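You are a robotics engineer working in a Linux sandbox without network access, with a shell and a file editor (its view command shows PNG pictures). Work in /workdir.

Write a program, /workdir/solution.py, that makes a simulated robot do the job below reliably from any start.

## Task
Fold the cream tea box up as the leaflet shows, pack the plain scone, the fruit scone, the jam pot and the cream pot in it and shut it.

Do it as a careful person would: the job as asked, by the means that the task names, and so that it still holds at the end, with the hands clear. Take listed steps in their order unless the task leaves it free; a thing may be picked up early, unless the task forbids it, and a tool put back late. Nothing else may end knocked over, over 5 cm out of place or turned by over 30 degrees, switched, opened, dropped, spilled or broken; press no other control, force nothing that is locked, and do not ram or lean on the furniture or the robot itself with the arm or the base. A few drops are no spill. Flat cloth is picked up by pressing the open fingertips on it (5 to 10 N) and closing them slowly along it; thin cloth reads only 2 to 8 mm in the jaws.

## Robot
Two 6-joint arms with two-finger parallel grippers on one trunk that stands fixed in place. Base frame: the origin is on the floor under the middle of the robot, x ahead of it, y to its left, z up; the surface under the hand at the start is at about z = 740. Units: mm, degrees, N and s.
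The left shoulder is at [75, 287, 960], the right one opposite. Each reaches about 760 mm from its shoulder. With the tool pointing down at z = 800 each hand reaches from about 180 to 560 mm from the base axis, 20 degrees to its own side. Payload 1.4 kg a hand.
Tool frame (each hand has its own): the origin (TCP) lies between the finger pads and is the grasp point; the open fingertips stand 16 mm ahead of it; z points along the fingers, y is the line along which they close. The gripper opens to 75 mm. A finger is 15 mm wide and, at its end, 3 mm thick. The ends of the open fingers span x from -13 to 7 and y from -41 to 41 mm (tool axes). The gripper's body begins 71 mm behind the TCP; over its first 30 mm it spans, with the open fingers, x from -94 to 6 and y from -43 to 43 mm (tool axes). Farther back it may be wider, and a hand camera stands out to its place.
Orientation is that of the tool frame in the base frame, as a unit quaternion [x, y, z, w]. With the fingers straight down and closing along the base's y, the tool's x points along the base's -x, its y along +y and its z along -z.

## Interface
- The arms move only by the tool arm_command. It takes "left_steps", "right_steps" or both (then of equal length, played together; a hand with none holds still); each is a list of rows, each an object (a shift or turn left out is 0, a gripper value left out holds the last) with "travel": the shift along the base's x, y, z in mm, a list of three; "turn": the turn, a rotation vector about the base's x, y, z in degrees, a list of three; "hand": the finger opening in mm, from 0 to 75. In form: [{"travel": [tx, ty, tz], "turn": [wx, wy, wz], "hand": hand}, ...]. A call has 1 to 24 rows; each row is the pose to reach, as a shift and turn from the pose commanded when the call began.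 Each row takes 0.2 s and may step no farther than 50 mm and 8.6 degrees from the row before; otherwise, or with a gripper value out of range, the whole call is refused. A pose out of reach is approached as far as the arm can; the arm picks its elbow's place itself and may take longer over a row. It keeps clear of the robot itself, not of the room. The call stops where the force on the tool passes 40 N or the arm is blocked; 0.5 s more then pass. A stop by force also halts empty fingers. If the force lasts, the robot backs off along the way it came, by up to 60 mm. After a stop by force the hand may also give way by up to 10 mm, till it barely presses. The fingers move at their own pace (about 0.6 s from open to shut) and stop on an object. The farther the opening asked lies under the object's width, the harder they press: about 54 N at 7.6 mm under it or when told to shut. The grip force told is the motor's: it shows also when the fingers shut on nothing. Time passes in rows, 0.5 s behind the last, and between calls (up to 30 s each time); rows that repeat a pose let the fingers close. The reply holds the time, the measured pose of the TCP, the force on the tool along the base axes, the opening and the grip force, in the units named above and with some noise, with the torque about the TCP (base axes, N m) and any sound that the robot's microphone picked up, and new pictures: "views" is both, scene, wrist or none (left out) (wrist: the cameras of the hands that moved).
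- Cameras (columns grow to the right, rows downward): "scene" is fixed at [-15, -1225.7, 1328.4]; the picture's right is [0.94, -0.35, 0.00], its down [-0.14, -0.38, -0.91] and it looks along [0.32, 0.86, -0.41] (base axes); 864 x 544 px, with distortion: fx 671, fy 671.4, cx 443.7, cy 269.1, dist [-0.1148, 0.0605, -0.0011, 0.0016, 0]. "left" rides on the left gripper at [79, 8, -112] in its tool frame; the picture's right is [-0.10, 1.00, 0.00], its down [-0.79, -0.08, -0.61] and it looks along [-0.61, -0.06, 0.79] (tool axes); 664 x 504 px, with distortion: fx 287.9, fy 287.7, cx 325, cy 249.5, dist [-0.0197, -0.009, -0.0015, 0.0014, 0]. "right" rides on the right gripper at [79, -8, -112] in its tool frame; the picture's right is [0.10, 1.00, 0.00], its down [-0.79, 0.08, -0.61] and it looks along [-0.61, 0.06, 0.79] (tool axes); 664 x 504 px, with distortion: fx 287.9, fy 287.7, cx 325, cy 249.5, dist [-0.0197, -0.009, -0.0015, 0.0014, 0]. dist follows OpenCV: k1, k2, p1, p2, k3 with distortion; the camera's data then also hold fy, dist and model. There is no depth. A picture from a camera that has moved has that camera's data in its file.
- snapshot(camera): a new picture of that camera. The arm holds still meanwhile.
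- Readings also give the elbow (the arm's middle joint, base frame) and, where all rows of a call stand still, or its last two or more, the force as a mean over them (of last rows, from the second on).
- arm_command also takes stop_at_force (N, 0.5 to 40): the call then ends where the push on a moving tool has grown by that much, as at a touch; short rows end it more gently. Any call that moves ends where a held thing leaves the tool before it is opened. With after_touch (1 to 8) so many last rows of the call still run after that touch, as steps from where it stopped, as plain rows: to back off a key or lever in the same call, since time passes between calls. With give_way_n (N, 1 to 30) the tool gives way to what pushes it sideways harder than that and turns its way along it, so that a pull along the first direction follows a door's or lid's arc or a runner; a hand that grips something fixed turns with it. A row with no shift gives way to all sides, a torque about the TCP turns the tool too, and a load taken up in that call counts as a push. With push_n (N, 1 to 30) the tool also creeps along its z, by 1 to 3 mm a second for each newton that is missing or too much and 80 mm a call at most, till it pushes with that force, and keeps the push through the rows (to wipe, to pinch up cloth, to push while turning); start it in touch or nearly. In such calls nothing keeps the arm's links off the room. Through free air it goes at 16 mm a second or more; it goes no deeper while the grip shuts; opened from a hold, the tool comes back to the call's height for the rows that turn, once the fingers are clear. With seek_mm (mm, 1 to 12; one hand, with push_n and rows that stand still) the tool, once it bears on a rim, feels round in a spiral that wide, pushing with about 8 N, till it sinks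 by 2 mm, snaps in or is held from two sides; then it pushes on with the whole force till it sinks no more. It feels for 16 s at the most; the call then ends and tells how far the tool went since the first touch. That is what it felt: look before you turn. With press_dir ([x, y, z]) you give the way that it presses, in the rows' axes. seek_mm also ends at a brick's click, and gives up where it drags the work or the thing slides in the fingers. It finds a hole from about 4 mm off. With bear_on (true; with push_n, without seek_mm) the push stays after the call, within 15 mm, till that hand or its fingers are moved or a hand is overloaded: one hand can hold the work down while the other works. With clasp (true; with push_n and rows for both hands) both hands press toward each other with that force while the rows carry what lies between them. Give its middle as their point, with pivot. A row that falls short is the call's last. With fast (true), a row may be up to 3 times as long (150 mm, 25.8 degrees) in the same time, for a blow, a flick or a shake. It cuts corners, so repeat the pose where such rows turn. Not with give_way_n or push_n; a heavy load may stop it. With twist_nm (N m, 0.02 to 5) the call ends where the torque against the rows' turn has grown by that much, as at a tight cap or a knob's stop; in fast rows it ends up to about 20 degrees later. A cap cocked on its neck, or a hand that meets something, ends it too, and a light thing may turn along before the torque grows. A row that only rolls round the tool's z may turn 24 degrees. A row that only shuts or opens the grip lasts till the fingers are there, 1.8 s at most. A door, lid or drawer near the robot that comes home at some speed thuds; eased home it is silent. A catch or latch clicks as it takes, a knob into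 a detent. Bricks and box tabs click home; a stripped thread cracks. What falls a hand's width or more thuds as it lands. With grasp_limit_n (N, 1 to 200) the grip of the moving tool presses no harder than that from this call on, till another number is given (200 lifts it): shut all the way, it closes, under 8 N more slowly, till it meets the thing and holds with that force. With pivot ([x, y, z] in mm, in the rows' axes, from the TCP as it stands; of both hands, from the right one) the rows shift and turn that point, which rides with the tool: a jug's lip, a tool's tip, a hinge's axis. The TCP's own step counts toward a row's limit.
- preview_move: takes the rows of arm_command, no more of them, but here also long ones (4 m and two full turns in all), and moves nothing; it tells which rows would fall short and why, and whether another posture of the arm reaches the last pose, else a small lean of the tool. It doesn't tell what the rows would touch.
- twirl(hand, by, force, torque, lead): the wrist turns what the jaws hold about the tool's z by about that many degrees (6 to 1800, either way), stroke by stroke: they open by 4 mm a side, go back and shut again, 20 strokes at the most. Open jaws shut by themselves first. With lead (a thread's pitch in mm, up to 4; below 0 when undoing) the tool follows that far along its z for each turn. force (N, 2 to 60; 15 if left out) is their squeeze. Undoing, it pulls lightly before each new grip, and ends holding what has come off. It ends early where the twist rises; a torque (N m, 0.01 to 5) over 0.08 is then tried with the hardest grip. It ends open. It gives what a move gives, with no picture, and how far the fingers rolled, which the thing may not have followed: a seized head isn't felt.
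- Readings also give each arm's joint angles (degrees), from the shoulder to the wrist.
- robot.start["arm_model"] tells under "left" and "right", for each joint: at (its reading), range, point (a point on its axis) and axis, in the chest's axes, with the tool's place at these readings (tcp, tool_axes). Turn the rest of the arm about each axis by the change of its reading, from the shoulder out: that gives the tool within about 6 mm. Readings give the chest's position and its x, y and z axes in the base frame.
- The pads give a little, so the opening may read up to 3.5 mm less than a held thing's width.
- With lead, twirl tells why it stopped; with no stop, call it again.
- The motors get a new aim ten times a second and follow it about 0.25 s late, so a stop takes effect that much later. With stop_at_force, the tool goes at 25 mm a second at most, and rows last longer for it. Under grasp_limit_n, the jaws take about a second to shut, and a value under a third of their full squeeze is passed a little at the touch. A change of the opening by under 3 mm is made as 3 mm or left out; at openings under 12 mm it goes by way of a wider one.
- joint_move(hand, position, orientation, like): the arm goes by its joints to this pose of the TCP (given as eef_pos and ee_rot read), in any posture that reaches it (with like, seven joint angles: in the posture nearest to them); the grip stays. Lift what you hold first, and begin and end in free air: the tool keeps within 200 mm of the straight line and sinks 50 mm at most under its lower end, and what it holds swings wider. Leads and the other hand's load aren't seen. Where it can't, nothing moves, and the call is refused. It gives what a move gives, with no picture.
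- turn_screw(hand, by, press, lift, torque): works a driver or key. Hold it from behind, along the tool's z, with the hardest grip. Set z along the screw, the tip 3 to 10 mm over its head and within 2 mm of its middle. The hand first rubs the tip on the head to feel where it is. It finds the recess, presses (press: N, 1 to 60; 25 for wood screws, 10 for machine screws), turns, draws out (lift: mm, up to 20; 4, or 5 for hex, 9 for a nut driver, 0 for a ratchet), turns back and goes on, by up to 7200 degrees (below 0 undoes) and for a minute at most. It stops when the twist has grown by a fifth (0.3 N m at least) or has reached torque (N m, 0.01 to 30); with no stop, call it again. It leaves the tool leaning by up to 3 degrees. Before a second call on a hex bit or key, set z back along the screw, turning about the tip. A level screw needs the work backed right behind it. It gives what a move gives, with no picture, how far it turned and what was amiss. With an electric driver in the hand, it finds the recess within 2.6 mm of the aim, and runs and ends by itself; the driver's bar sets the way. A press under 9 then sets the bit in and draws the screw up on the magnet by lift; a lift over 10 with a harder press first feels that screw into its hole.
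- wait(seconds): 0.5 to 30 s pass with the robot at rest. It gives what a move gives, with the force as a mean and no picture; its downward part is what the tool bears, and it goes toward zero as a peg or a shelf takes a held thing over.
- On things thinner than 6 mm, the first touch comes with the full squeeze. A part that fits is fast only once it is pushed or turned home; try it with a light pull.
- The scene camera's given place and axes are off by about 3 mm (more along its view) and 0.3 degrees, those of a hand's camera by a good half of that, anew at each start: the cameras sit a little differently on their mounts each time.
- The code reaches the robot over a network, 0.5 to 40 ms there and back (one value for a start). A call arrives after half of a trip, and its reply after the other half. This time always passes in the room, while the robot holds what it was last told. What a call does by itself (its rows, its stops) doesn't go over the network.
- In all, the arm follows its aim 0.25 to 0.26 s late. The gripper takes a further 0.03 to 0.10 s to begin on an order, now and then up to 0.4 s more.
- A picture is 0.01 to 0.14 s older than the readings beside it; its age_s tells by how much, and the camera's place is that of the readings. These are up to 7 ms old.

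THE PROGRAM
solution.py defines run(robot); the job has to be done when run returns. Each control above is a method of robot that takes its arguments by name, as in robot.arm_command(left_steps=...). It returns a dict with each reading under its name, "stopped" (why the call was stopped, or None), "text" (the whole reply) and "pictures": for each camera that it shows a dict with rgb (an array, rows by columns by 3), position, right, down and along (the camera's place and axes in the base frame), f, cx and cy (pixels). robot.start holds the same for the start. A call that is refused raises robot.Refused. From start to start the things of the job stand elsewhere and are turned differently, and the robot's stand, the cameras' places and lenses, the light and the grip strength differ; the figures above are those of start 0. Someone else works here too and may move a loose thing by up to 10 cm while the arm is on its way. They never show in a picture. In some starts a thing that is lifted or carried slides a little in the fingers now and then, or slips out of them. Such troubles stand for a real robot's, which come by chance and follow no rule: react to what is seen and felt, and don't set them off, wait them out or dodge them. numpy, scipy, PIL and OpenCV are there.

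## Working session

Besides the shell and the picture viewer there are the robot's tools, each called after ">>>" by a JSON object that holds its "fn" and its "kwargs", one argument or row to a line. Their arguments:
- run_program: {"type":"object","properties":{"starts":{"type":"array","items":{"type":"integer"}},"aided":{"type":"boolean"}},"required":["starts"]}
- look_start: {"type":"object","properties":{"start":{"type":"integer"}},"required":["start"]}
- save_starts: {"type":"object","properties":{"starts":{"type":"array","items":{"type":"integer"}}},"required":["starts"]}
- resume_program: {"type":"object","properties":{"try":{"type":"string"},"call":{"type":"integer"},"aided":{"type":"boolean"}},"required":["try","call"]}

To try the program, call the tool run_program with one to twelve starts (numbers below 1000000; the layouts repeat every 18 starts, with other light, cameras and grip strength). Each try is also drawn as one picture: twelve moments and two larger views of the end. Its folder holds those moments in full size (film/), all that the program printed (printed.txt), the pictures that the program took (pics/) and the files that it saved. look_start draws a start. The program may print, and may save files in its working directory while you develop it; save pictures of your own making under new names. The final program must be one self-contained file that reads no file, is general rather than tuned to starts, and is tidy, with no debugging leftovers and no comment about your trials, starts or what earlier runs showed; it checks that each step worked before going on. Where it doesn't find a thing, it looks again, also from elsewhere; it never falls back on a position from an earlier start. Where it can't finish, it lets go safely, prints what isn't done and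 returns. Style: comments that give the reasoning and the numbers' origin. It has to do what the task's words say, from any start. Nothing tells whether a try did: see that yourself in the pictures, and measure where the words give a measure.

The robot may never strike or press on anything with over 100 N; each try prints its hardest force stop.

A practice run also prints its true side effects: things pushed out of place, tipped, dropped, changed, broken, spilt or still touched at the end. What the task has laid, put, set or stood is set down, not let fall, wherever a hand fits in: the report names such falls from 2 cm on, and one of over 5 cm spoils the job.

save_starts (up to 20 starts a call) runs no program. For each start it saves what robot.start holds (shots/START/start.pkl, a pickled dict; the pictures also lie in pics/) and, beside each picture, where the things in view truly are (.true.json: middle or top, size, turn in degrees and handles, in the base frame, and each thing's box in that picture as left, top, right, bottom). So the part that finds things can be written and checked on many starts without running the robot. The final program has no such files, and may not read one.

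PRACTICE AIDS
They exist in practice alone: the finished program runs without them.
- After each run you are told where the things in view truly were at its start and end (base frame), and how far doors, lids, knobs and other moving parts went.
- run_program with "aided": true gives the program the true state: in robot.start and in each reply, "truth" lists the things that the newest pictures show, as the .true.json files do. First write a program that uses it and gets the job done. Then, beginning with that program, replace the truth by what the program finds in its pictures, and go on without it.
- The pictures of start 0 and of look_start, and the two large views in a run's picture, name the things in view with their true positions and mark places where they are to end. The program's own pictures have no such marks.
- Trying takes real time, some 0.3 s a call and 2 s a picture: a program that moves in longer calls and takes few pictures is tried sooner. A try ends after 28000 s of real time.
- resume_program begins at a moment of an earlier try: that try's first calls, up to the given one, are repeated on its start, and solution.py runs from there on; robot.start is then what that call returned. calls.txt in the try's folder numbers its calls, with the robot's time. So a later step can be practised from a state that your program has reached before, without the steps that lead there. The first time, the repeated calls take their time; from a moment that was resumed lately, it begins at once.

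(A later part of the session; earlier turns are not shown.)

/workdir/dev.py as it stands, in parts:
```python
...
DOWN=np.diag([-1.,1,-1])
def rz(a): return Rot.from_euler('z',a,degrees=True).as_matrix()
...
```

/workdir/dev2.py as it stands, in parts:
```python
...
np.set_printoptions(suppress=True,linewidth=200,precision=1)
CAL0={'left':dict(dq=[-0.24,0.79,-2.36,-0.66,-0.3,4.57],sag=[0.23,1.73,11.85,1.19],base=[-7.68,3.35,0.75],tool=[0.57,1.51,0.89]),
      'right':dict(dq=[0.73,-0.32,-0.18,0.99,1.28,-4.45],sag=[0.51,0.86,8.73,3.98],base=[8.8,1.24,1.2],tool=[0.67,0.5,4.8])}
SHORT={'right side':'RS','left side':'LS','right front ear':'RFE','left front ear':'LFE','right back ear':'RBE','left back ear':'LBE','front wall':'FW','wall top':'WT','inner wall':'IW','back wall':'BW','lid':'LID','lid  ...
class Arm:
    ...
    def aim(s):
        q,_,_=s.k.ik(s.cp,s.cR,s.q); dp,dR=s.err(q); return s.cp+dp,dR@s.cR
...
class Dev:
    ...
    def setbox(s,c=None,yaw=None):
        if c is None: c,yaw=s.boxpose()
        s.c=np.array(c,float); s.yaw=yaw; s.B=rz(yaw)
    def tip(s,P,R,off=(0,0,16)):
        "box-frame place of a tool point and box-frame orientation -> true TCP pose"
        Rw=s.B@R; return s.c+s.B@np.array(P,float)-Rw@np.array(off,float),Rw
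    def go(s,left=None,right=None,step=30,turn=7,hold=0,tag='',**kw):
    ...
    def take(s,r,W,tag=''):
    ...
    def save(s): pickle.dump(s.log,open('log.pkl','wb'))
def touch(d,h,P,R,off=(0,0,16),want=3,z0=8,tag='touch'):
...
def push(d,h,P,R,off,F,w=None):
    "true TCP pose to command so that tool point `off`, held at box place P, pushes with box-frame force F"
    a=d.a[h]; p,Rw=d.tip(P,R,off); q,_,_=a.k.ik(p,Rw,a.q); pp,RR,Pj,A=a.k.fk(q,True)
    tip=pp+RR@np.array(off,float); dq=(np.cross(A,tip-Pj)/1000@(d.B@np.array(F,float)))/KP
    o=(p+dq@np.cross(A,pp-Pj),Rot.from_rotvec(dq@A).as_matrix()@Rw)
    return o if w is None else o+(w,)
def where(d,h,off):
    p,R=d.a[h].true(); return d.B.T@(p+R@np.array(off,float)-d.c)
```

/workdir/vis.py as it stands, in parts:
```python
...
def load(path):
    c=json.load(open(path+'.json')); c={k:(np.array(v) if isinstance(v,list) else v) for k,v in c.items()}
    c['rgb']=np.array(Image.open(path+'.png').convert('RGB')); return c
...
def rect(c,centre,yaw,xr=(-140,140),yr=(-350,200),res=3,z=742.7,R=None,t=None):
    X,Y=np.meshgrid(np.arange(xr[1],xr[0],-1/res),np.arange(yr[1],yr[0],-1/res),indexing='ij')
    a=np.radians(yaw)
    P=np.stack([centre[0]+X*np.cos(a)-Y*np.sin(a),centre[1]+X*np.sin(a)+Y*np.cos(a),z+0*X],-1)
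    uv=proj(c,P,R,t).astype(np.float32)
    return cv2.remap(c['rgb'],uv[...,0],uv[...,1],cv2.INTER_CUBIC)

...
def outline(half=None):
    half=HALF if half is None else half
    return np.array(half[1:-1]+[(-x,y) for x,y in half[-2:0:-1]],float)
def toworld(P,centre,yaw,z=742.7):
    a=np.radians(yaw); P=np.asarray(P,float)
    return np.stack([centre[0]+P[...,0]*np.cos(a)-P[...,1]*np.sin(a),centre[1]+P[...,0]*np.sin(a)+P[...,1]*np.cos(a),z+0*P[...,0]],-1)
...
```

View /tmp/a.png

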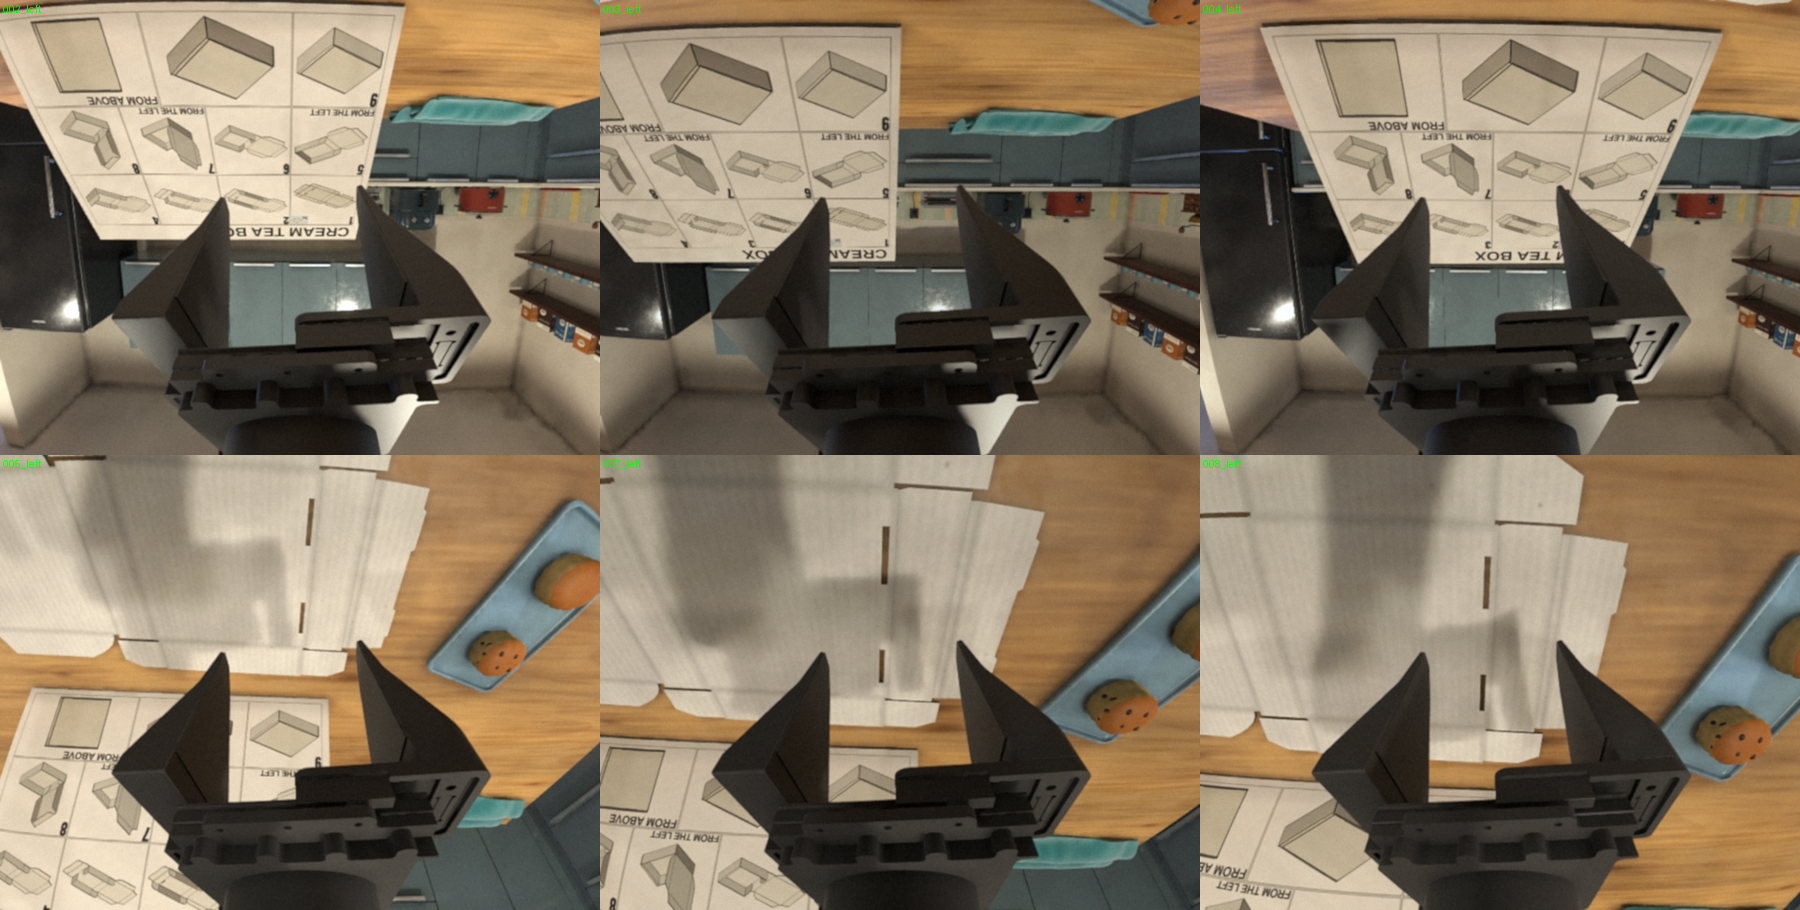

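```bash
cd /workdir; python3 - <<'E'
import cv2,numpy as np
im=cv2.imread('runs/002_start0/pics/002_left.png')
s=664/600
src=np.float32([[355,240],[100,240],[-12,22],[404,3]])*s
M=cv2.getPerspectiveTransform(src,np.float32([[0,0],[1400,0],[1400,1100],[0,1100]]))
cv2.imwrite('/tmp/a.png',cv2.warpPerspective(im,M,(1400,1100),flags=cv2.INTER_LANCZOS4))
E
```

```text
(no output)
```

View /tmp/a.png

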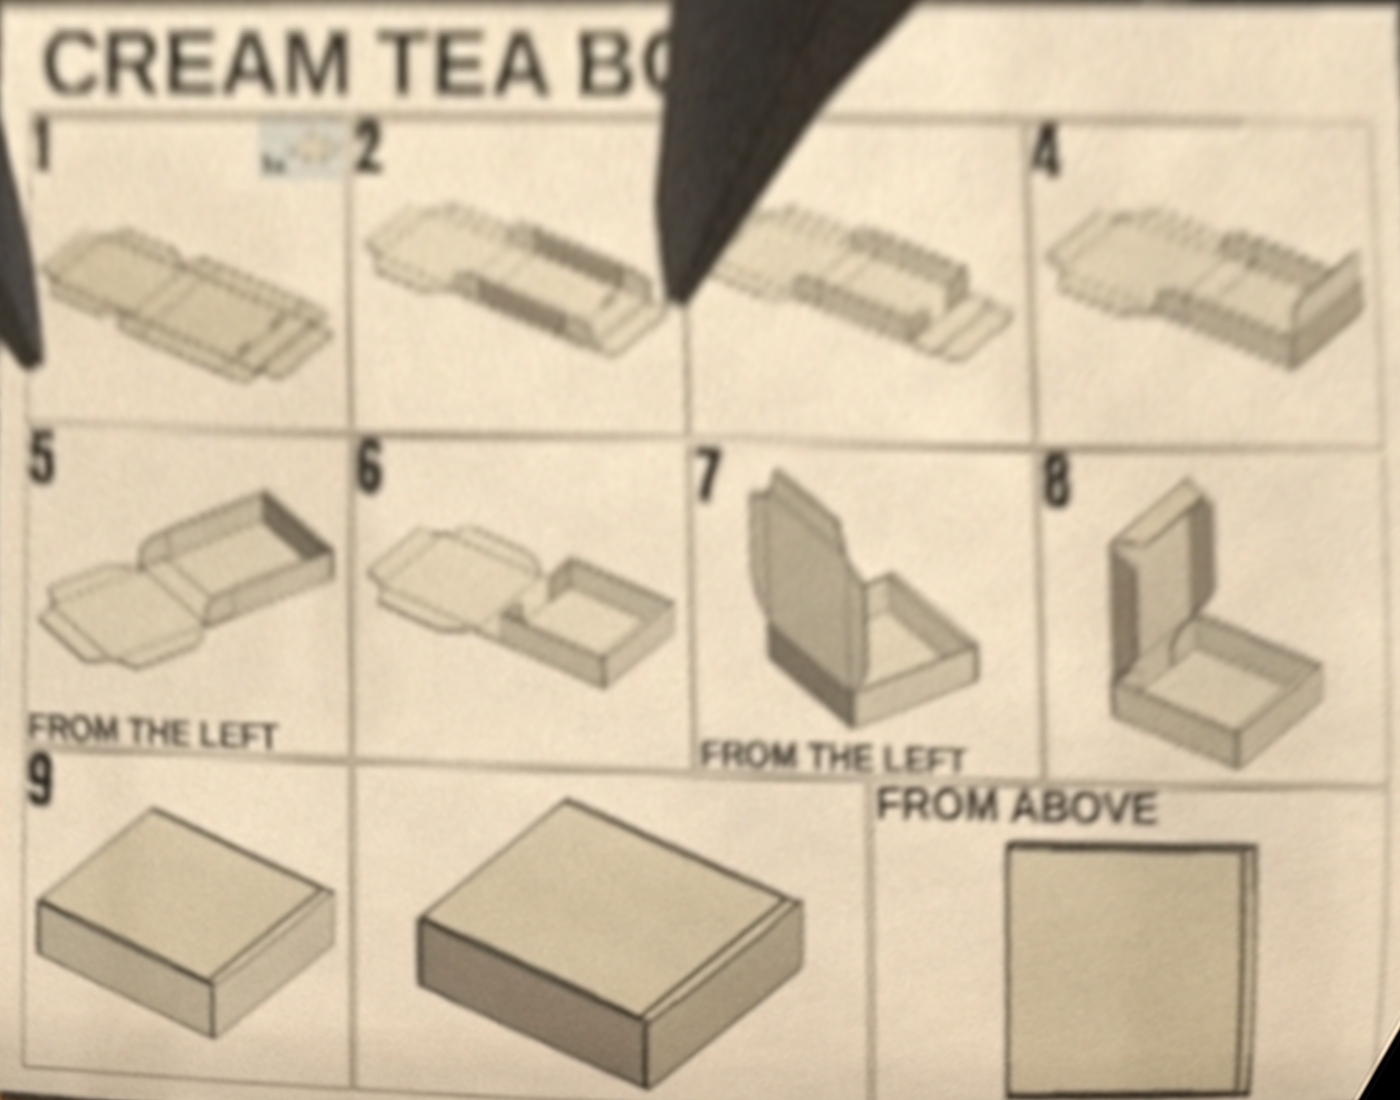

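```bash
cd /workdir
python3 - <<'E'
import sys,json; sys.path.insert(0,'/workdir')
from vis import *
ims=[]
for s in range(18):
    c=load(f'shots/{s}/pics/000_scene')
    im=rect(c,(0,0),0,xr=(100,800),yr=(-700,650),res=0.42,z=740).copy()
    for x in range(100,800,100): cv2.line(im,(0,int((800-x)*.42)),(12,int((800-x)*.42)),(0,255,0))
    for y in range(-600,700,200): cv2.line(im,(int((650-y)*.42),0),(int((650-y)*.42),12 if y else 30),(0,255,0))
    P=toworld(outline(),(365,40),0); cv2.polylines(im,[np.c_[(650-P[:,1])*.42,(800-P[:,0])*.42].astype(np.int32)],True,(255,0,0))
    cv2.putText(im,str(s),(15,30),0,.8,(0,255,0),2)
    ims.append(im)
Image.fromarray(np.vstack([np.hstack(ims[i:i+3]) for i in range(0,18,3)])).save('/tmp/a.png')
E
```

```text
(no output)
```

View /tmp/a.png

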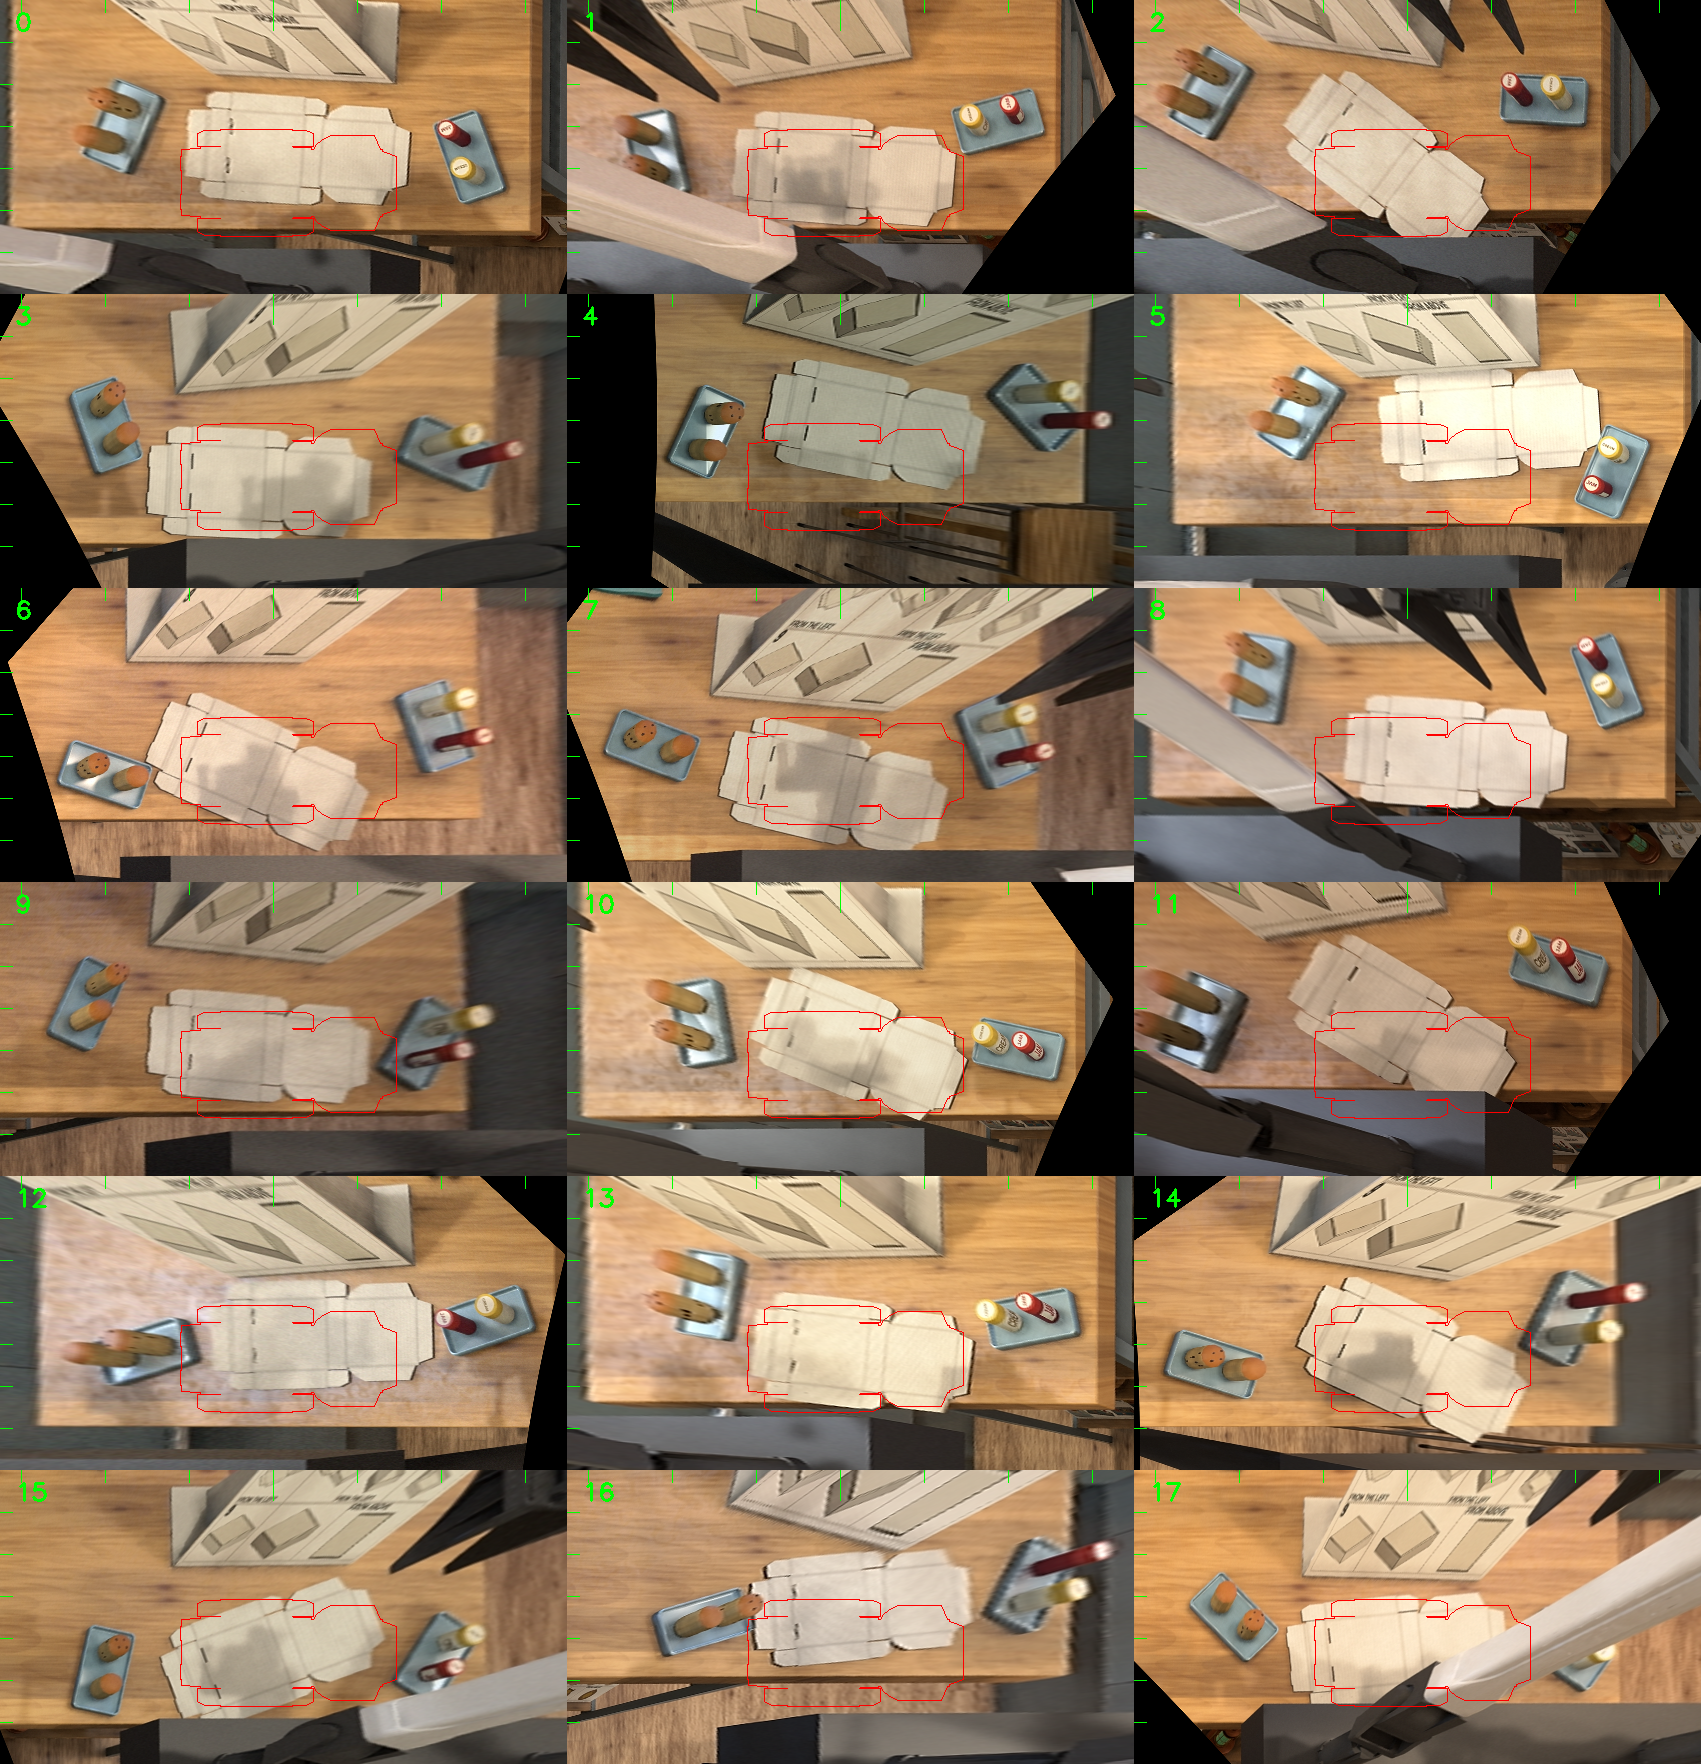

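```bash
cd /workdir; cat > solution.py <<'E'
import os,sys
def run(robot):
    sys.path.insert(0,'/workdir')
    import numpy as np
    from dev2 import Dev,DOWN,rx,ry,rz,touch,push,where
    d=Dev(robot); d.setbox(); T=d.tip; tip=(0,0,16)
    goal=(np.array([345,20,740.]),0)
    PL,PR=(-20,50),(-20,-200)
    for it in range(3):
        d.setbox()
        d.go(left=T(PL+(25,),DOWN)+(0,),right=T(PR+(25,),DOWN)+(0,),hold=1,tag='hover')
        d.go(left=T(PL+(8,),DOWN),right=T(PR+(8,),DOWN),hold=2,step=8,tag='near')
        d.go(left=T(PL+(-1.5,),DOWN),right=T(PR+(-1.5,),DOWN),hold=2,step=4,tag='press')
        d.setbox(*goal)
        d.go(left=T(PL+(-1.5,),DOWN),right=T(PR+(-1.5,),DOWN),hold=2,step=6,turn=2,tag='drag')
        d.go(left=T(PL+(25,),DOWN),right=T(PR+(25,),DOWN),hold=1,step=8,tag='up')
        goal=(goal[0]+[20,0,0],-20) if it==0 else (np.array([345,20,740.]),0)
    d.save()
E
```

```text
(no output)
```

>>> {"fn": "run_program", "kwargs": {
  "starts": [0],
  "aided": true
}}

```text
start 0: the program ran to its end; ended at 30 s after 15 calls; force stops 0; side effects: none; picture: runs/024_start0/film.png
truly, at the start (base frame, mm): cream tea box middle [443.0, 8.0, 741.0], turned 176.0 degrees; plain scone middle [447.0, 347.0, 760.0], turned 157.0 degrees; cream tea box inside top [442.0, 6.0, 743.0], turned 176.0 degrees; fruit scone middle [530.0, 312.0, 760.0], turned -163.0 degrees; jam pot middle [465.0, -460.0, 760.0], turned 110.0 degrees; cream pot middle [380.0, -490.0, 759.0], turned 110.0 degrees; cream tea box right back ear middle [330.0, -95.0, 741.0], turned to 0.0 degrees (shut 90.0, open 0.0); cream tea box right lid wing middle [333.0, -205.0, 741.0], turned to 0.0 degrees (shut 90.0, open 0.0); cream tea box right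 front ear middle [344.0, 127.0, 741.0], turned to -0.0 degrees (shut 90.0, open 0.0); cream tea box right side middle [337.0, 15.0, 741.0], turned to 0.0 degrees (shut 90.0, open 0.0); cream tea box lid middle [429.0, -208.0, 741.0], turned to 0.0 degrees (shut 90.0, open 0.0); cream tea box back wall middle [436.0, -103.0, 741.0], turned to -0.0 degrees (shut 90.0, open 0.0); cream tea box front wall middle [450.0, 118.0, 741.0], turned to -0.0 degrees (shut 90.0, open 0.0); cream tea box wall top middle [451.0, 143.0, 741.0], turned to 0.0 degrees (shut 90.0, open 0.0); cream tea box lid flap middle [423.0, -309.0, 741.0], turned to 0.0 degrees (shut 90.0, open 0.0); cream tea box inner wall middle [453.0, 168.0, 741.0], turned to 0.0 degrees (shut 90.0, open 0.0)
truly, at the end (base frame, mm): cream tea box middle [362.0, 18.0, 741.0], turned 176.0 degrees; plain scone middle [447.0, 347.0, 760.0], turned 157.0 degrees; cream tea box inside top [362.0, 16.0, 743.0], turned 176.0 degrees; fruit scone middle [530.0, 312.0, 760.0], turned -163.0 degrees; jam pot middle [465.0, -460.0, 760.0], turned 110.0 degrees; cream pot middle [380.0, -490.0, 759.0], turned 110.0 degrees; cream tea box lid middle [347.0, -198.0, 741.0], turned to -0.0 degrees (shut 90.0, open 0.0); cream tea box front wall middle [369.0, 128.0, 742.0], turned to 0.0 degrees (shut 90.0, open 0.0); cream tea box right lid wing middle [251.0, -195.0, 742.0], turned to 0.1 degrees (shut 90.0, open 0.0); cream tea box right side middle [256.0, 25.0, 742.0], turned to 0.1 degrees (shut 90.0, open 0.0); cream tea box right front ear middle [264.0, 137.0, 742.0], turned to 0.0 degrees (shut 90.0, open 0.0); cream tea box wall top middle [371.0, 153.0, 742.0], turned to -0.0 degrees (shut 90.0, open 0.0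); cream tea box back wall middle [354.0, -93.0, 741.0], turned to 0.0 degrees (shut 90.0, open 0.0); cream tea box inner wall middle [372.0, 177.0, 742.0], turned to -0.0 degrees (shut 90.0, open 0.0); cream tea box lid flap middle [341.0, -299.0, 742.0], turned to 0.0 degrees (shut 90.0, open 0.0); cream tea box left lid wing middle [443.0, -208.0, 742.0], turned to 0.1 degrees (shut 90.0, open 0.0)
truly, parts that move: cream tea box right back ear turns from 90 (shut) to 0 (open) degrees: 0 at the start, 0 to 0 on the way, 0 at the end; cream tea box right lid wing turns from 90 (shut) to 0 (open) degrees: 0 at the start, 0 to 0.1 on the way, 0.1 at the end; cream tea box right front ear turns from 90 (shut) to 0 (open) degrees: -0 at the start, -0 to -0 on the way, 0 at the end; cream tea box right side turns from 90 (shut) to 0 (open) degrees: 0 at the start, 0 to 0.1 on the way, 0.1 at the end; cream tea box lid turns from 90 (shut) to 0 (open) degrees: 0 at the start, -0.1 to 0 on the way, -0 at the end; cream tea box back wall turns from 90 (shut) to 0 (open) degrees: -0 at the start, -0 to 0.1 on the way, 0 at the end; cream tea box front wall turns from 90 (shut) to 0 (open) degrees: -0 at the start, -0 to -0 on the way, 0 at the end; cream tea box wall top turns from 90 (shut) to 0 (open) degrees: 0 at the start, 0 to 0 on the way, -0 at the end
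g[ 0.1  0.2 -1.7] 0.1d F[-0.2  1.2  1. ] w0.0 | R tip[ -19.4 -200.9    8.3] lag[-0.6  0.9 -0.4] 0.1d F[-0.2 -0.7  0.4] w0.0
3 press t=6.1 | L tip[-20.1  49.9   0.2] lag[ 0.1  0.2 -1.7] 0.1d F[-1.3  0.2  3.4] w0.0 | R tip[ -19.6 -200.3   -0.3] lag[-0.3  0.4 -1.2] 0.1d F[0.1 0.  1.3] w0.0
4 drag t=10.5 | L tip[-4.  43.8  1.3] lag[-15.5   6.3  -2.4] 3.7d F[ 4.5 -0.6  7.1] w0.0 | R tip[ -15.6 -201.    -1.4] lag[-4.2  0.9 -0.2] 1.0d F[2.2 1.1 1.9] w0.0
      box[380.  15.] z741 1.1 tilt0 
5 up t=12.1 | L tip[-19.7  51.3  23.4] lag[-0.2 -1.1  1.5] 0.7d F[-0.1  1.2 -0.4] w0.0 | R tip[ -19.3 -202.5   24.1] lag[-0.6  2.4  1. ] 0.5d F[-0.4 -1.1 -1. ] w0.0
      box[378.  16.] z742 1.1 tilt0 
6 hover t=13.2 | L tip[-20.   50.4  25.4] lag[ 0.2 -0.4 -0.3] 0.5d F[-2.5  0.8  0.9] w0.0 | R tip[ -18.4 -199.9   25.1] lag[-1.5 -0.2 -0.1] 0.3d F[-2.2 -0.3  0.2] w0.0
7 near t=14.8 | L tip[-19.6  50.1   8.9] lag[-0.3  0.  -0.9] 0.3d F[-0.6 -0.1  1.6] w0.0 | R tip[ -19.6 -199.5    9. ] lag[-0.4 -0.6 -1. ] 0.3d F[0.2 0.4 0.6] w0.0
8 press t=16.4 | L tip[-19.5  50.7   0.9] lag[-0.4 -0.6 -2.4] 0.3d F[-0.2  0.1  4.3] w0.0 | R tip[ -20.  -199.7   -0.9] lag[ 0.  -0.4 -0.6] 0.3d F[-0.3 -0.5  1.8] w0.0
      box[378.  16.] z741 1.1 tilt0 
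9 drag t=20.4 | L tip[-22.5  48.7   1.1] lag[ 2.4  1.1 -2.6] 0.7d F[ 1.4 -1.4  3.9] w0.0 | R tip[ -15.5 -197.2   -0.9] lag[-4.2 -2.7 -0.7] 1.4d F[3.1 0.9 1.2] w0.0
      box[370.  19.] z741 -5.1 tilt0 
10 up t=21.9 | L tip[-20.1  48.7  23.5] lag[0.1 1.2 1.4] 0.4d F[ 1.   0.4 -1.9] w0.0 | R tip[ -19.6 -200.3   24.4] lag[-0.2  0.2  0.6] 0.6d F[ 0.1  0.9 -1.4] w0.0
11 hover t=23.3 | L tip[-20.1  50.3  24.7] lag[ 0.1 -0.3  0.3] 0.4d F[ 1.6 -1.9 -0.9] w0.0 | R tip[ -18.7 -199.2   26.8] lag[-1.2 -0.7 -1.8] 0.5d F[-2.2 -0.6  0.4] w0.0
12 near t=24.9 | L tip[-19.6  50.9   8.6] lag[-0.4 -0.8 -0.6] 0.2d F[0.3 0.1 0. ] w0.0 | R tip[ -20.1 -199.7    9.5] lag[ 0.1 -0.3 -1.5] 0.3d F[-1.2 -1.1  1.3] w0.0
13 press t=26.4 | L tip[-19.9  50.9   0.7] lag[-0.2 -0.9 -2.2] 0.3d F[-1.6  1.3  5.5] w0.0 | R tip[ -20.7 -199.7   -0.5] lag[ 0.8 -0.3 -1. ] 0.3d F[-1.  -0.4  0.7] w0.0
14 drag t=28.4 | L tip[-4.6 47.8  1.2] lag[-14.9   2.6  -2.5] 3.3d F[6.4 1.2 9.2] w0.0 | R tip[ -19.7 -200.2   -1.3] lag[-0.4  0.1 -0.2] 0.6d F[1.4 0.3 0.8] w0.0
      box[363.  17.] z741 -4.0 tilt0 
15 up t=30.0 | L tip[-19.   51.   22.7] lag[-0.9 -0.8  2.2] 0.6d F[ 0.6  0.  -0.4] w0.0 | R tip[ -19.5 -200.5   24.7] lag[-0.6  0.5  0.3] 0.5d F[ 0.5 -0.2 -1.4] w0.0
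      box[362.  18.] z741 -4.0 tilt0
```

```bash
cd /workdir; cat > ops.py <<'E'
import numpy as np
from scipy.spatial.transform import Rotation as Rot
from dev2 import *
Z=np.array([0,0,1.]); TIP=(0,0,16)
cs=lambda t:(np.cos(np.radians(t)),np.sin(np.radians(t)))
OTHER={'left':'right','right':'left'}
def rv(a,deg): return Rot.from_rotvec(np.array(a,float)*np.radians(deg)).as_matrix()
def ang(d,k): 
    n=[a for a,b in SHORT.items() if b==k][0]; t=d.T.get('cream tea box '+n); return t['now'] if t else 0
def orient(h,u,tilt=0,lean=0):
    "jaws close along u; tilt: top goes toward u; lean: top goes toward the camera side. returns R, sign of the finger on side u"
    u=np.array(u,float); R=DOWN if abs(u[1])>.5 else rz(90 if h=='right' else -90)@DOWN
    return rv(np.cross(Z,R[:,0]),lean)@rv(np.cross(Z,u),tilt)@R, np.sign(R[:,1]@u)
def zero(d,h,P):
    a=d.a[h]; d.go(**{h:d.tip(P+(25,),DOWN)+(0,)},tag='quiet'); d.go(**{h:d.tip(P+(9,),DOWN)},step=8,hold=2,tag='quiet'); f0=a.F[2]
    d.go(**{h:d.tip(P+(-9,),DOWN)},step=5,hold=2,tag='quiet'); f=a.F[2]-f0; z=where(d,h,TIP)[2]
    e=z+.28*f-2.7; a.cal['tool'][2]+=e; print('zero',h,round(f,1),round(z,1),round(e,1),a.cal['tool'])
    d.go(**{h:d.tip(P+(25,),DOWN)},step=10,tag='quiet')
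def drag(d,goal,yaw):
    PL,PR=(-20,50),(-20,-200); T=d.tip
    for it in range(3):
        d.setbox()
        if np.linalg.norm(d.c[:2]-goal)<7 and abs(d.yaw-yaw)<2: break
        d.go(left=T(PL+(15,),DOWN)+(0,),right=T(PR+(15,),DOWN)+(0,),hold=1,tag='quiet')
        d.go(left=T(PL+(0,),DOWN),right=T(PR+(0,),DOWN),hold=1,step=6,tag='quiet')
        w=[(d.c+d.B@np.array(P+(0,))) for P in (PL,PR)]
        d.setbox(list(goal)+[740],yaw); g=[]
        for P,w0 in zip((PL,PR),w):
            m=np.array(P+(0.,))-d.B.T@(w0-d.c); n=np.linalg.norm(m); g.append(np.array(P+(0.,))+m/n*min(n,9))
        d.go(left=T(g[0],DOWN),right=T(g[1],DOWN),hold=2,step=8,turn=2,tag='drag')
        d.go(left=T(where(d,'left',TIP)+[0,0,25],DOWN),right=T(where(d,'right',TIP)+[0,0,25],DOWN),step=10,tag='quiet')
    d.setbox()
def hold(d,h,P,F=25,lean=0):
    R=DOWN
    d.go(**{h:d.tip(P+(60,),R)+(0,)},tag='quiet'); d.go(**{h:push(d,h,P+(2.7,),R,TIP,(0,0,-F))},step=12,hold=1,tag='hold')
def lift(d,h,z=70):
    p,R=d.a[h].aim(); p=p.copy(); p[2]=740+16+z; d.go(**{h:(p,R)},step=20,tag='quiet')
def park(d,h):
    p,R=d.a[h].aim(); p=p.copy(); p[2]=max(p[2],850); d.go(**{h:[(p,R),(np.array([330,230 if h=='left' else -230,900]),DOWN)]},tag='quiet')
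def pinch(d,h,C,u,L,T=15,Fz=28,N=14,inset=67):
    C=np.array(C+(0,),float); u=np.array(u,float); R,sg=orient(h,u,3); off=lambda w:(0,-sg*w/2,16); P=C+u*(L-inset); a=d.a[h]
    d.go(**{h:d.tip(P+30*Z,R,off(75))+(75,)},tag='quiet')
    z0=touch(d,h,(P[0],P[1],-10),R,off(75),want=Fz,tag='quiet')
    d.take(d.r.arm_command(**{h+'_steps':[{'hand':50}]*2},grasp_limit_n=N),[h],'quiet')
    w=a.w; P=P+u*(75-w)/2; R2,_=orient(h,u,-T)
    d.go(**{h:d.tip(P+(z0-1.5)*Z,R2,off(w))},turn=2,tag='quiet'); print('pinch w',w,a.w)
    d.go(**{h:d.tip(P+20*Z,R2,off(w))+(75,)},tag='quiet'); d.setbox()
def sweep(d,h,C,u,L,t0,end,z0=1.5,tilt=5,lean=20,w=75,N=5.5,trace=True):
    C=np.array(C+(1.35,),float); u=np.array(u,float); R,sg=orient(h,u,tilt,lean); o=(7*(lean>5),sg*w/2,16)
    c,s=cs(t0); P=C+u*(L*c+9); P[2]=z0
    d.go(**{h:d.tip(P+Z*45,R,o)+(w,)},tag='quiet'); d.go(**{h:d.tip(P,R,o)},step=10,hold=1,tag='quiet')
    dep=1.35+L*s-z0; W=[]
    for th in [t0]+[t for t in (15,25,35,45,60,75,90,105,120,135,150,165) if t0+5<t<end-5]+[end]:
        c,s=cs(th); r=L-13
        if th<=75: P=C+u*(L*c+1.35*s)+Z*(L*s-dep)
        else: P=C+u*(r*c+1.35*s)+Z*(r*s-1.35*c)
        f=np.interp(th,[0,60,90,135,180],[N,N,4.5,3.5,0]); fz=np.interp(th,[t0,t0+12,60,90,135,180],[0,1.5,1,0,-3.5,-10])
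        R,_=orient(h,u,np.interp(th,[30,90],[tilt,0]),lean); pose=push(d,h,P,R,o,-u*f+Z*fz)
        if trace: d.go(**{h:pose},step=4,turn=2,tag='quiet'); print('  ',th,where(d,h,o)-P,d.B.T@d.a[h].F)
        W.append(pose)
    if not trace: d.go(**{h:W},step=4,turn=2,hold=1,tag='swept')
    return P,R,o
E
cat > solution.py <<'E'
import os,sys
def run(robot):
    sys.path.insert(0,'/workdir')
    import numpy as np
    from ops import Dev,DOWN,zero,drag,hold,sweep,where,lift,pinch,ang,Z
    d=Dev(robot); d.setbox(); T=d.tip
    zero(d,'left',(-20,50)); zero(d,'right',(-20,-200))
    drag(d,(345,20),0)
    hold(d,'left',(0,65))
    P,R,o=sweep(d,'right',(-84,-55),(-1,0,0),43,0,138,z0=-8,tilt=13)
    d.take(robot.wait(seconds=20),['right'],'wait')
    d.go(right=T(P+[-10,0,45],R,o),step=10,tag='release')
    lift(d,'left'); d.setbox()
    d.save()
E
```

```text
(no output)
```

>>> {"fn": "run_program", "kwargs": {
  "starts": [0],
  "aided": true
}}

```text
start 0: the program ran to its end; ended at 78 s after 38 calls; force stops 0; side effects: none; picture: runs/025_start0/film.png
truly, at the start (base frame, mm): cream tea box middle [443.0, 8.0, 741.0], turned 176.0 degrees; plain scone middle [447.0, 347.0, 760.0], turned 157.0 degrees; cream tea box inside top [442.0, 6.0, 743.0], turned 176.0 degrees; fruit scone middle [530.0, 312.0, 760.0], turned -163.0 degrees; jam pot middle [465.0, -460.0, 760.0], turned 110.0 degrees; cream pot middle [380.0, -490.0, 759.0], turned 110.0 degrees; cream tea box right back ear middle [330.0, -95.0, 741.0], turned to 0.0 degrees (shut 90.0, open 0.0); cream tea box right lid wing middle [333.0, -205.0, 741.0], turned to 0.0 degrees (shut 90.0, open 0.0); cream tea box right front ear middle [344.0, 127.0, 741.0], turned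 to -0.0 degrees (shut 90.0, open 0.0); cream tea box right side middle [337.0, 15.0, 741.0], turned to 0.0 degrees (shut 90.0, open 0.0); cream tea box lid middle [429.0, -208.0, 741.0], turned to 0.0 degrees (shut 90.0, open 0.0); cream tea box back wall middle [436.0, -103.0, 741.0], turned to -0.0 degrees (shut 90.0, open 0.0); cream tea box front wall middle [450.0, 118.0, 741.0], turned to -0.0 degrees (shut 90.0, open 0.0); cream tea box wall top middle [451.0, 143.0, 741.0], turned to 0.0 degrees (shut 90.0, open 0.0); cream tea box lid flap middle [423.0, -309.0, 741.0], turned to 0.0 degrees (shut 90.0, open 0.0); cream tea box inner wall middle [453.0, 168.0, 741.0], turned to 0.0 degrees (shut 90.0, open 0.0)
truly, at the end (base frame, mm): cream tea box middle [354.0, 18.0, 741.0], turned 180.0 degrees; plain scone middle [447.0, 347.0, 760.0], turned 157.0 degrees; cream tea box inside top [354.0, 17.0, 743.0], turned 180.0 degrees; fruit scone middle [530.0, 312.0, 760.0], turned -163.0 degrees; jam pot middle [465.0, -460.0, 760.0], turned 110.0 degrees; cream pot middle [380.0, -490.0, 759.0], turned 110.0 degrees; cream tea box front wall middle [355.0, 129.0, 742.0], turned to 0.1 degrees (shut 90.0, open 0.0); cream tea box right side middle [266.0, 19.0, 763.0], turned to 79.7 degrees (shut 90.0, open 0.0); cream tea box right back ear middle [266.0, -91.0, 763.0], turned to -0.0 degrees (shut 90.0, open 0.0); cream tea box wall top middle [355.0, 154.0, 742.0], turned to -0.0 degrees (shut 90.0, open 0.0); cream tea box back wall middle [354.0, -92.0, 741.0], turned to 0.0 degrees (shut 90.0, open 0.0); cream tea box right front ear middle [267.0, 132.0, 763.0], turned to -0.1 degrees (shut 90.0, open 0.0); cream tea box inner wall middle [355.0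, 178.0, 742.0], turned to -0.0 degrees (shut 90.0, open 0.0); cream tea box left front ear middle [460.0, 131.0, 742.0], turned to 0.1 degrees (shut 90.0, open 0.0); cream tea box left side middle [460.0, 18.0, 742.0], turned to 0.1 degrees (shut 90.0, open 0.0); cream tea box left back ear middle [459.0, -92.0, 742.0], turned to 0.2 degrees (shut 90.0, open 0.0)
truly, parts that move: cream tea box right back ear turns from 90 (shut) to 0 (open) degrees: 0 at the start, 0 to 0 on the way, -0 at the end; cream tea box right lid wing turns from 90 (shut) to 0 (open) degrees: 0 at the start, 0 to 0.2 on the way, 0.2 at the end; cream tea box right front ear turns from 90 (shut) to 0 (open) degrees: -0 at the start, -0.1 to -0 on the way, -0.1 at the end; cream tea box right side turns from 90 (shut) to 0 (open) degrees: 0 at the start, -0.1 to 134.1 on the way, 79.7 at the end; cream tea box lid turns from 90 (shut) to 0 (open) degrees: 0 at the start, -0.1 to 0 on the way, -0.1 at the end; cream tea box back wall turns from 90 (shut) to 0 (open) degrees: -0 at the start, -0 to 0.1 on the way, 0 at the end; cream tea box front wall turns from 90 (shut) to 0 (open) degrees: -0 at the start, -0 to 0.1 on the way, 0.1 at the end; cream tea box wall top turns from 90 (shut) to 0 (open) degrees: 0 at the start, 0 to 0 on the way, -0 at the end
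      box[443.   8.] z741 -3.4 tilt0 
zero left 10.4 -1.0 -0.8 [0.57, 1.51, np.float64(0.10462147489286255)]
      box[443.   8.] z742 -3.4 tilt0 
zero right 10.4 -3.2 -3.0 [0.67, 0.5, np.float64(1.809166692605515)]
11 drag t=20.2 | L tip[-12.   45.    2.2] lag[-16.3   6.1  -1.8] 4.0d F[ 5.7 -0.5  8.4] w0.0 | R tip[ -10.  -198.1    0.9] lag[-18.1  -0.7  -1.2] 4.0d F[ 4.1 -2.5 11.9] w0.0
      box[376.  17.] z741 -1.1 tilt0 
      box[374.  17.] z741 -1.1 tilt0 
15 drag t=25.8 | L tip[-12.9  47.1   2. ] lag[-15.5   3.9  -1.7] 3.5d F[6.2 0.3 9.6] w0.0 | R tip[ -18.4 -198.7    1.5] lag[-10.2  -0.2  -1.7] 2.0d F[ 4.3 -0.1  5.4] w0.0
      box[358.  18.] z741 -1.1 tilt0 
      box[357.  18.] z741 -1.1 tilt0 
      box[357.  18.] z742 -1.1 tilt0 
19 drag t=31.1 | L tip[-14.2  48.9   2.1] lag[-14.2   2.5  -1.9] 3.3d F[ 6.9  1.3 10.1] w0.0 | R tip[ -18.2 -199.6    1.4] lag[-9.5  1.  -1.5] 2.0d F[ 1.9 -2.6  5.7] w0.0
      box[354.  18.] z741 -0.6 tilt0 
      box[353.  19.] z742 -0.6 tilt0 
22 hold t=35.8 | L tip[-0.9 69.4 -3.1] lag[  6.3   1.2 -13.8] 1.7d F[ 0.3  0.5 29.9] w0.0
      box[353.  19.] z741 -0.6 tilt0 
   0 [4.4 3.1 0.8] [-5.7 -2.   2.6]
      box[353.  19.] z741 -0.6 tilt0 RS=12
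   15 [ 3.8  3.2 -0.8] [-4.8  1.3 -5.7]
      box[354.  18.] z742 -0.6 tilt0 RS=21
   25 [ 3.8  2.7 -1.3] [-4.4  0.1 -5.4]
      box[354.  18.] z741 -0.6 tilt0 RS=30
   35 [ 3.3  2.3 -1.4] [-5.3  0.2 -5.5]
      box[354.  18.] z741 -0.6 tilt0 RS=43
   45 [3.6 1.9 0.2] [-6.5 -1.7 -3.9]
      box[354.  18.] z741 -0.6 tilt0 RS=59
   60 [4.  1.9 0.4] [-8.3 -3.1 -0.5]
      box[354.  18.] z741 -0.6 tilt0 RS=75
   75 [4.1 1.9 1. ] [-8.5 -3.7  0.6]
      box[354.  18.] z741 -0.6 tilt0 RS=88
   90 [2.3 2.9 1.8] [-6.  -2.3  2.5]
      box[354.  18.] z741 -0.6 tilt0 RS=97
   105 [0.2 2.9 1.2] [-6.2 -2.7  3.5]
      box[354.  18.] z741 -0.6 tilt0 RS=113
   120 [0.9 3.3 0.4] [-6.1 -1.7  5.6]
      box[354.  18.] z741 -0.6 tilt0 RS=132
   138 [1.4 3.1 0.8] [-5.2 -1.   3.5]
36 wait t=74.5 | R tip[-22.9 -45.4  24.9] lag[14.8 -0.4  0.2] 4.1d F[-2.8  0.1  3.6] w75.1
      box[354.  18.] z741 0.0 tilt0 RS=134
37 release t=76.3 | R tip[-35.1 -46.6  68.3] lag[-0.  -1.8  1.5] 0.2d F[-1.4 -0.8 -0.7] w75.1
      box[354.  18.] z741 0.0 tilt0 RS=80
```

```bash
cd /workdir; sed -i 's/tool=\[0.57,1.51,0.89\]/tool=[0.57,1.51,0.1]/; s/tool=\[0.67,0.5,4.8\]/tool=[0.67,0.5,1.8]/' dev2.py; tail -8 runs/025_start0/calls.txt | cut -c1-150
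cat > solution.py <<'E'
import os,sys,time
def run(robot):
    sys.path.insert(0,'/workdir')
    import numpy as np
    from ops import Dev,DOWN,zero,drag,hold,sweep,where,lift,pinch,ang,Z
    d=Dev(robot); d.setbox((354,18,740),0); T=d.tip
    for t in (30,60,120):
        t0=time.time()
        for i in range(t//30): r=robot.wait(seconds=30)
        d.take(r,['right'],'wait'); print('real',time.time()-t0)
        robot.arm_command(right_steps=[{'travel':[-8*i,0,0]} for i in range(1,8)]); d.take(robot.wait(seconds=1),['right'],'off')
        d.take(robot.arm_command(right_steps=[{'travel':[8*i,0,0]} for i in range(1,8)]),['right'],'on')
E
```

```text
31 49.7 s arm_command
32 50.9 s arm_command
33 51.9 s arm_command
34 52.8 s arm_command
35 54.0 s arm_command
36 74.5 s wait
37 76.3 s arm_command
38 77.8 s arm_command
```

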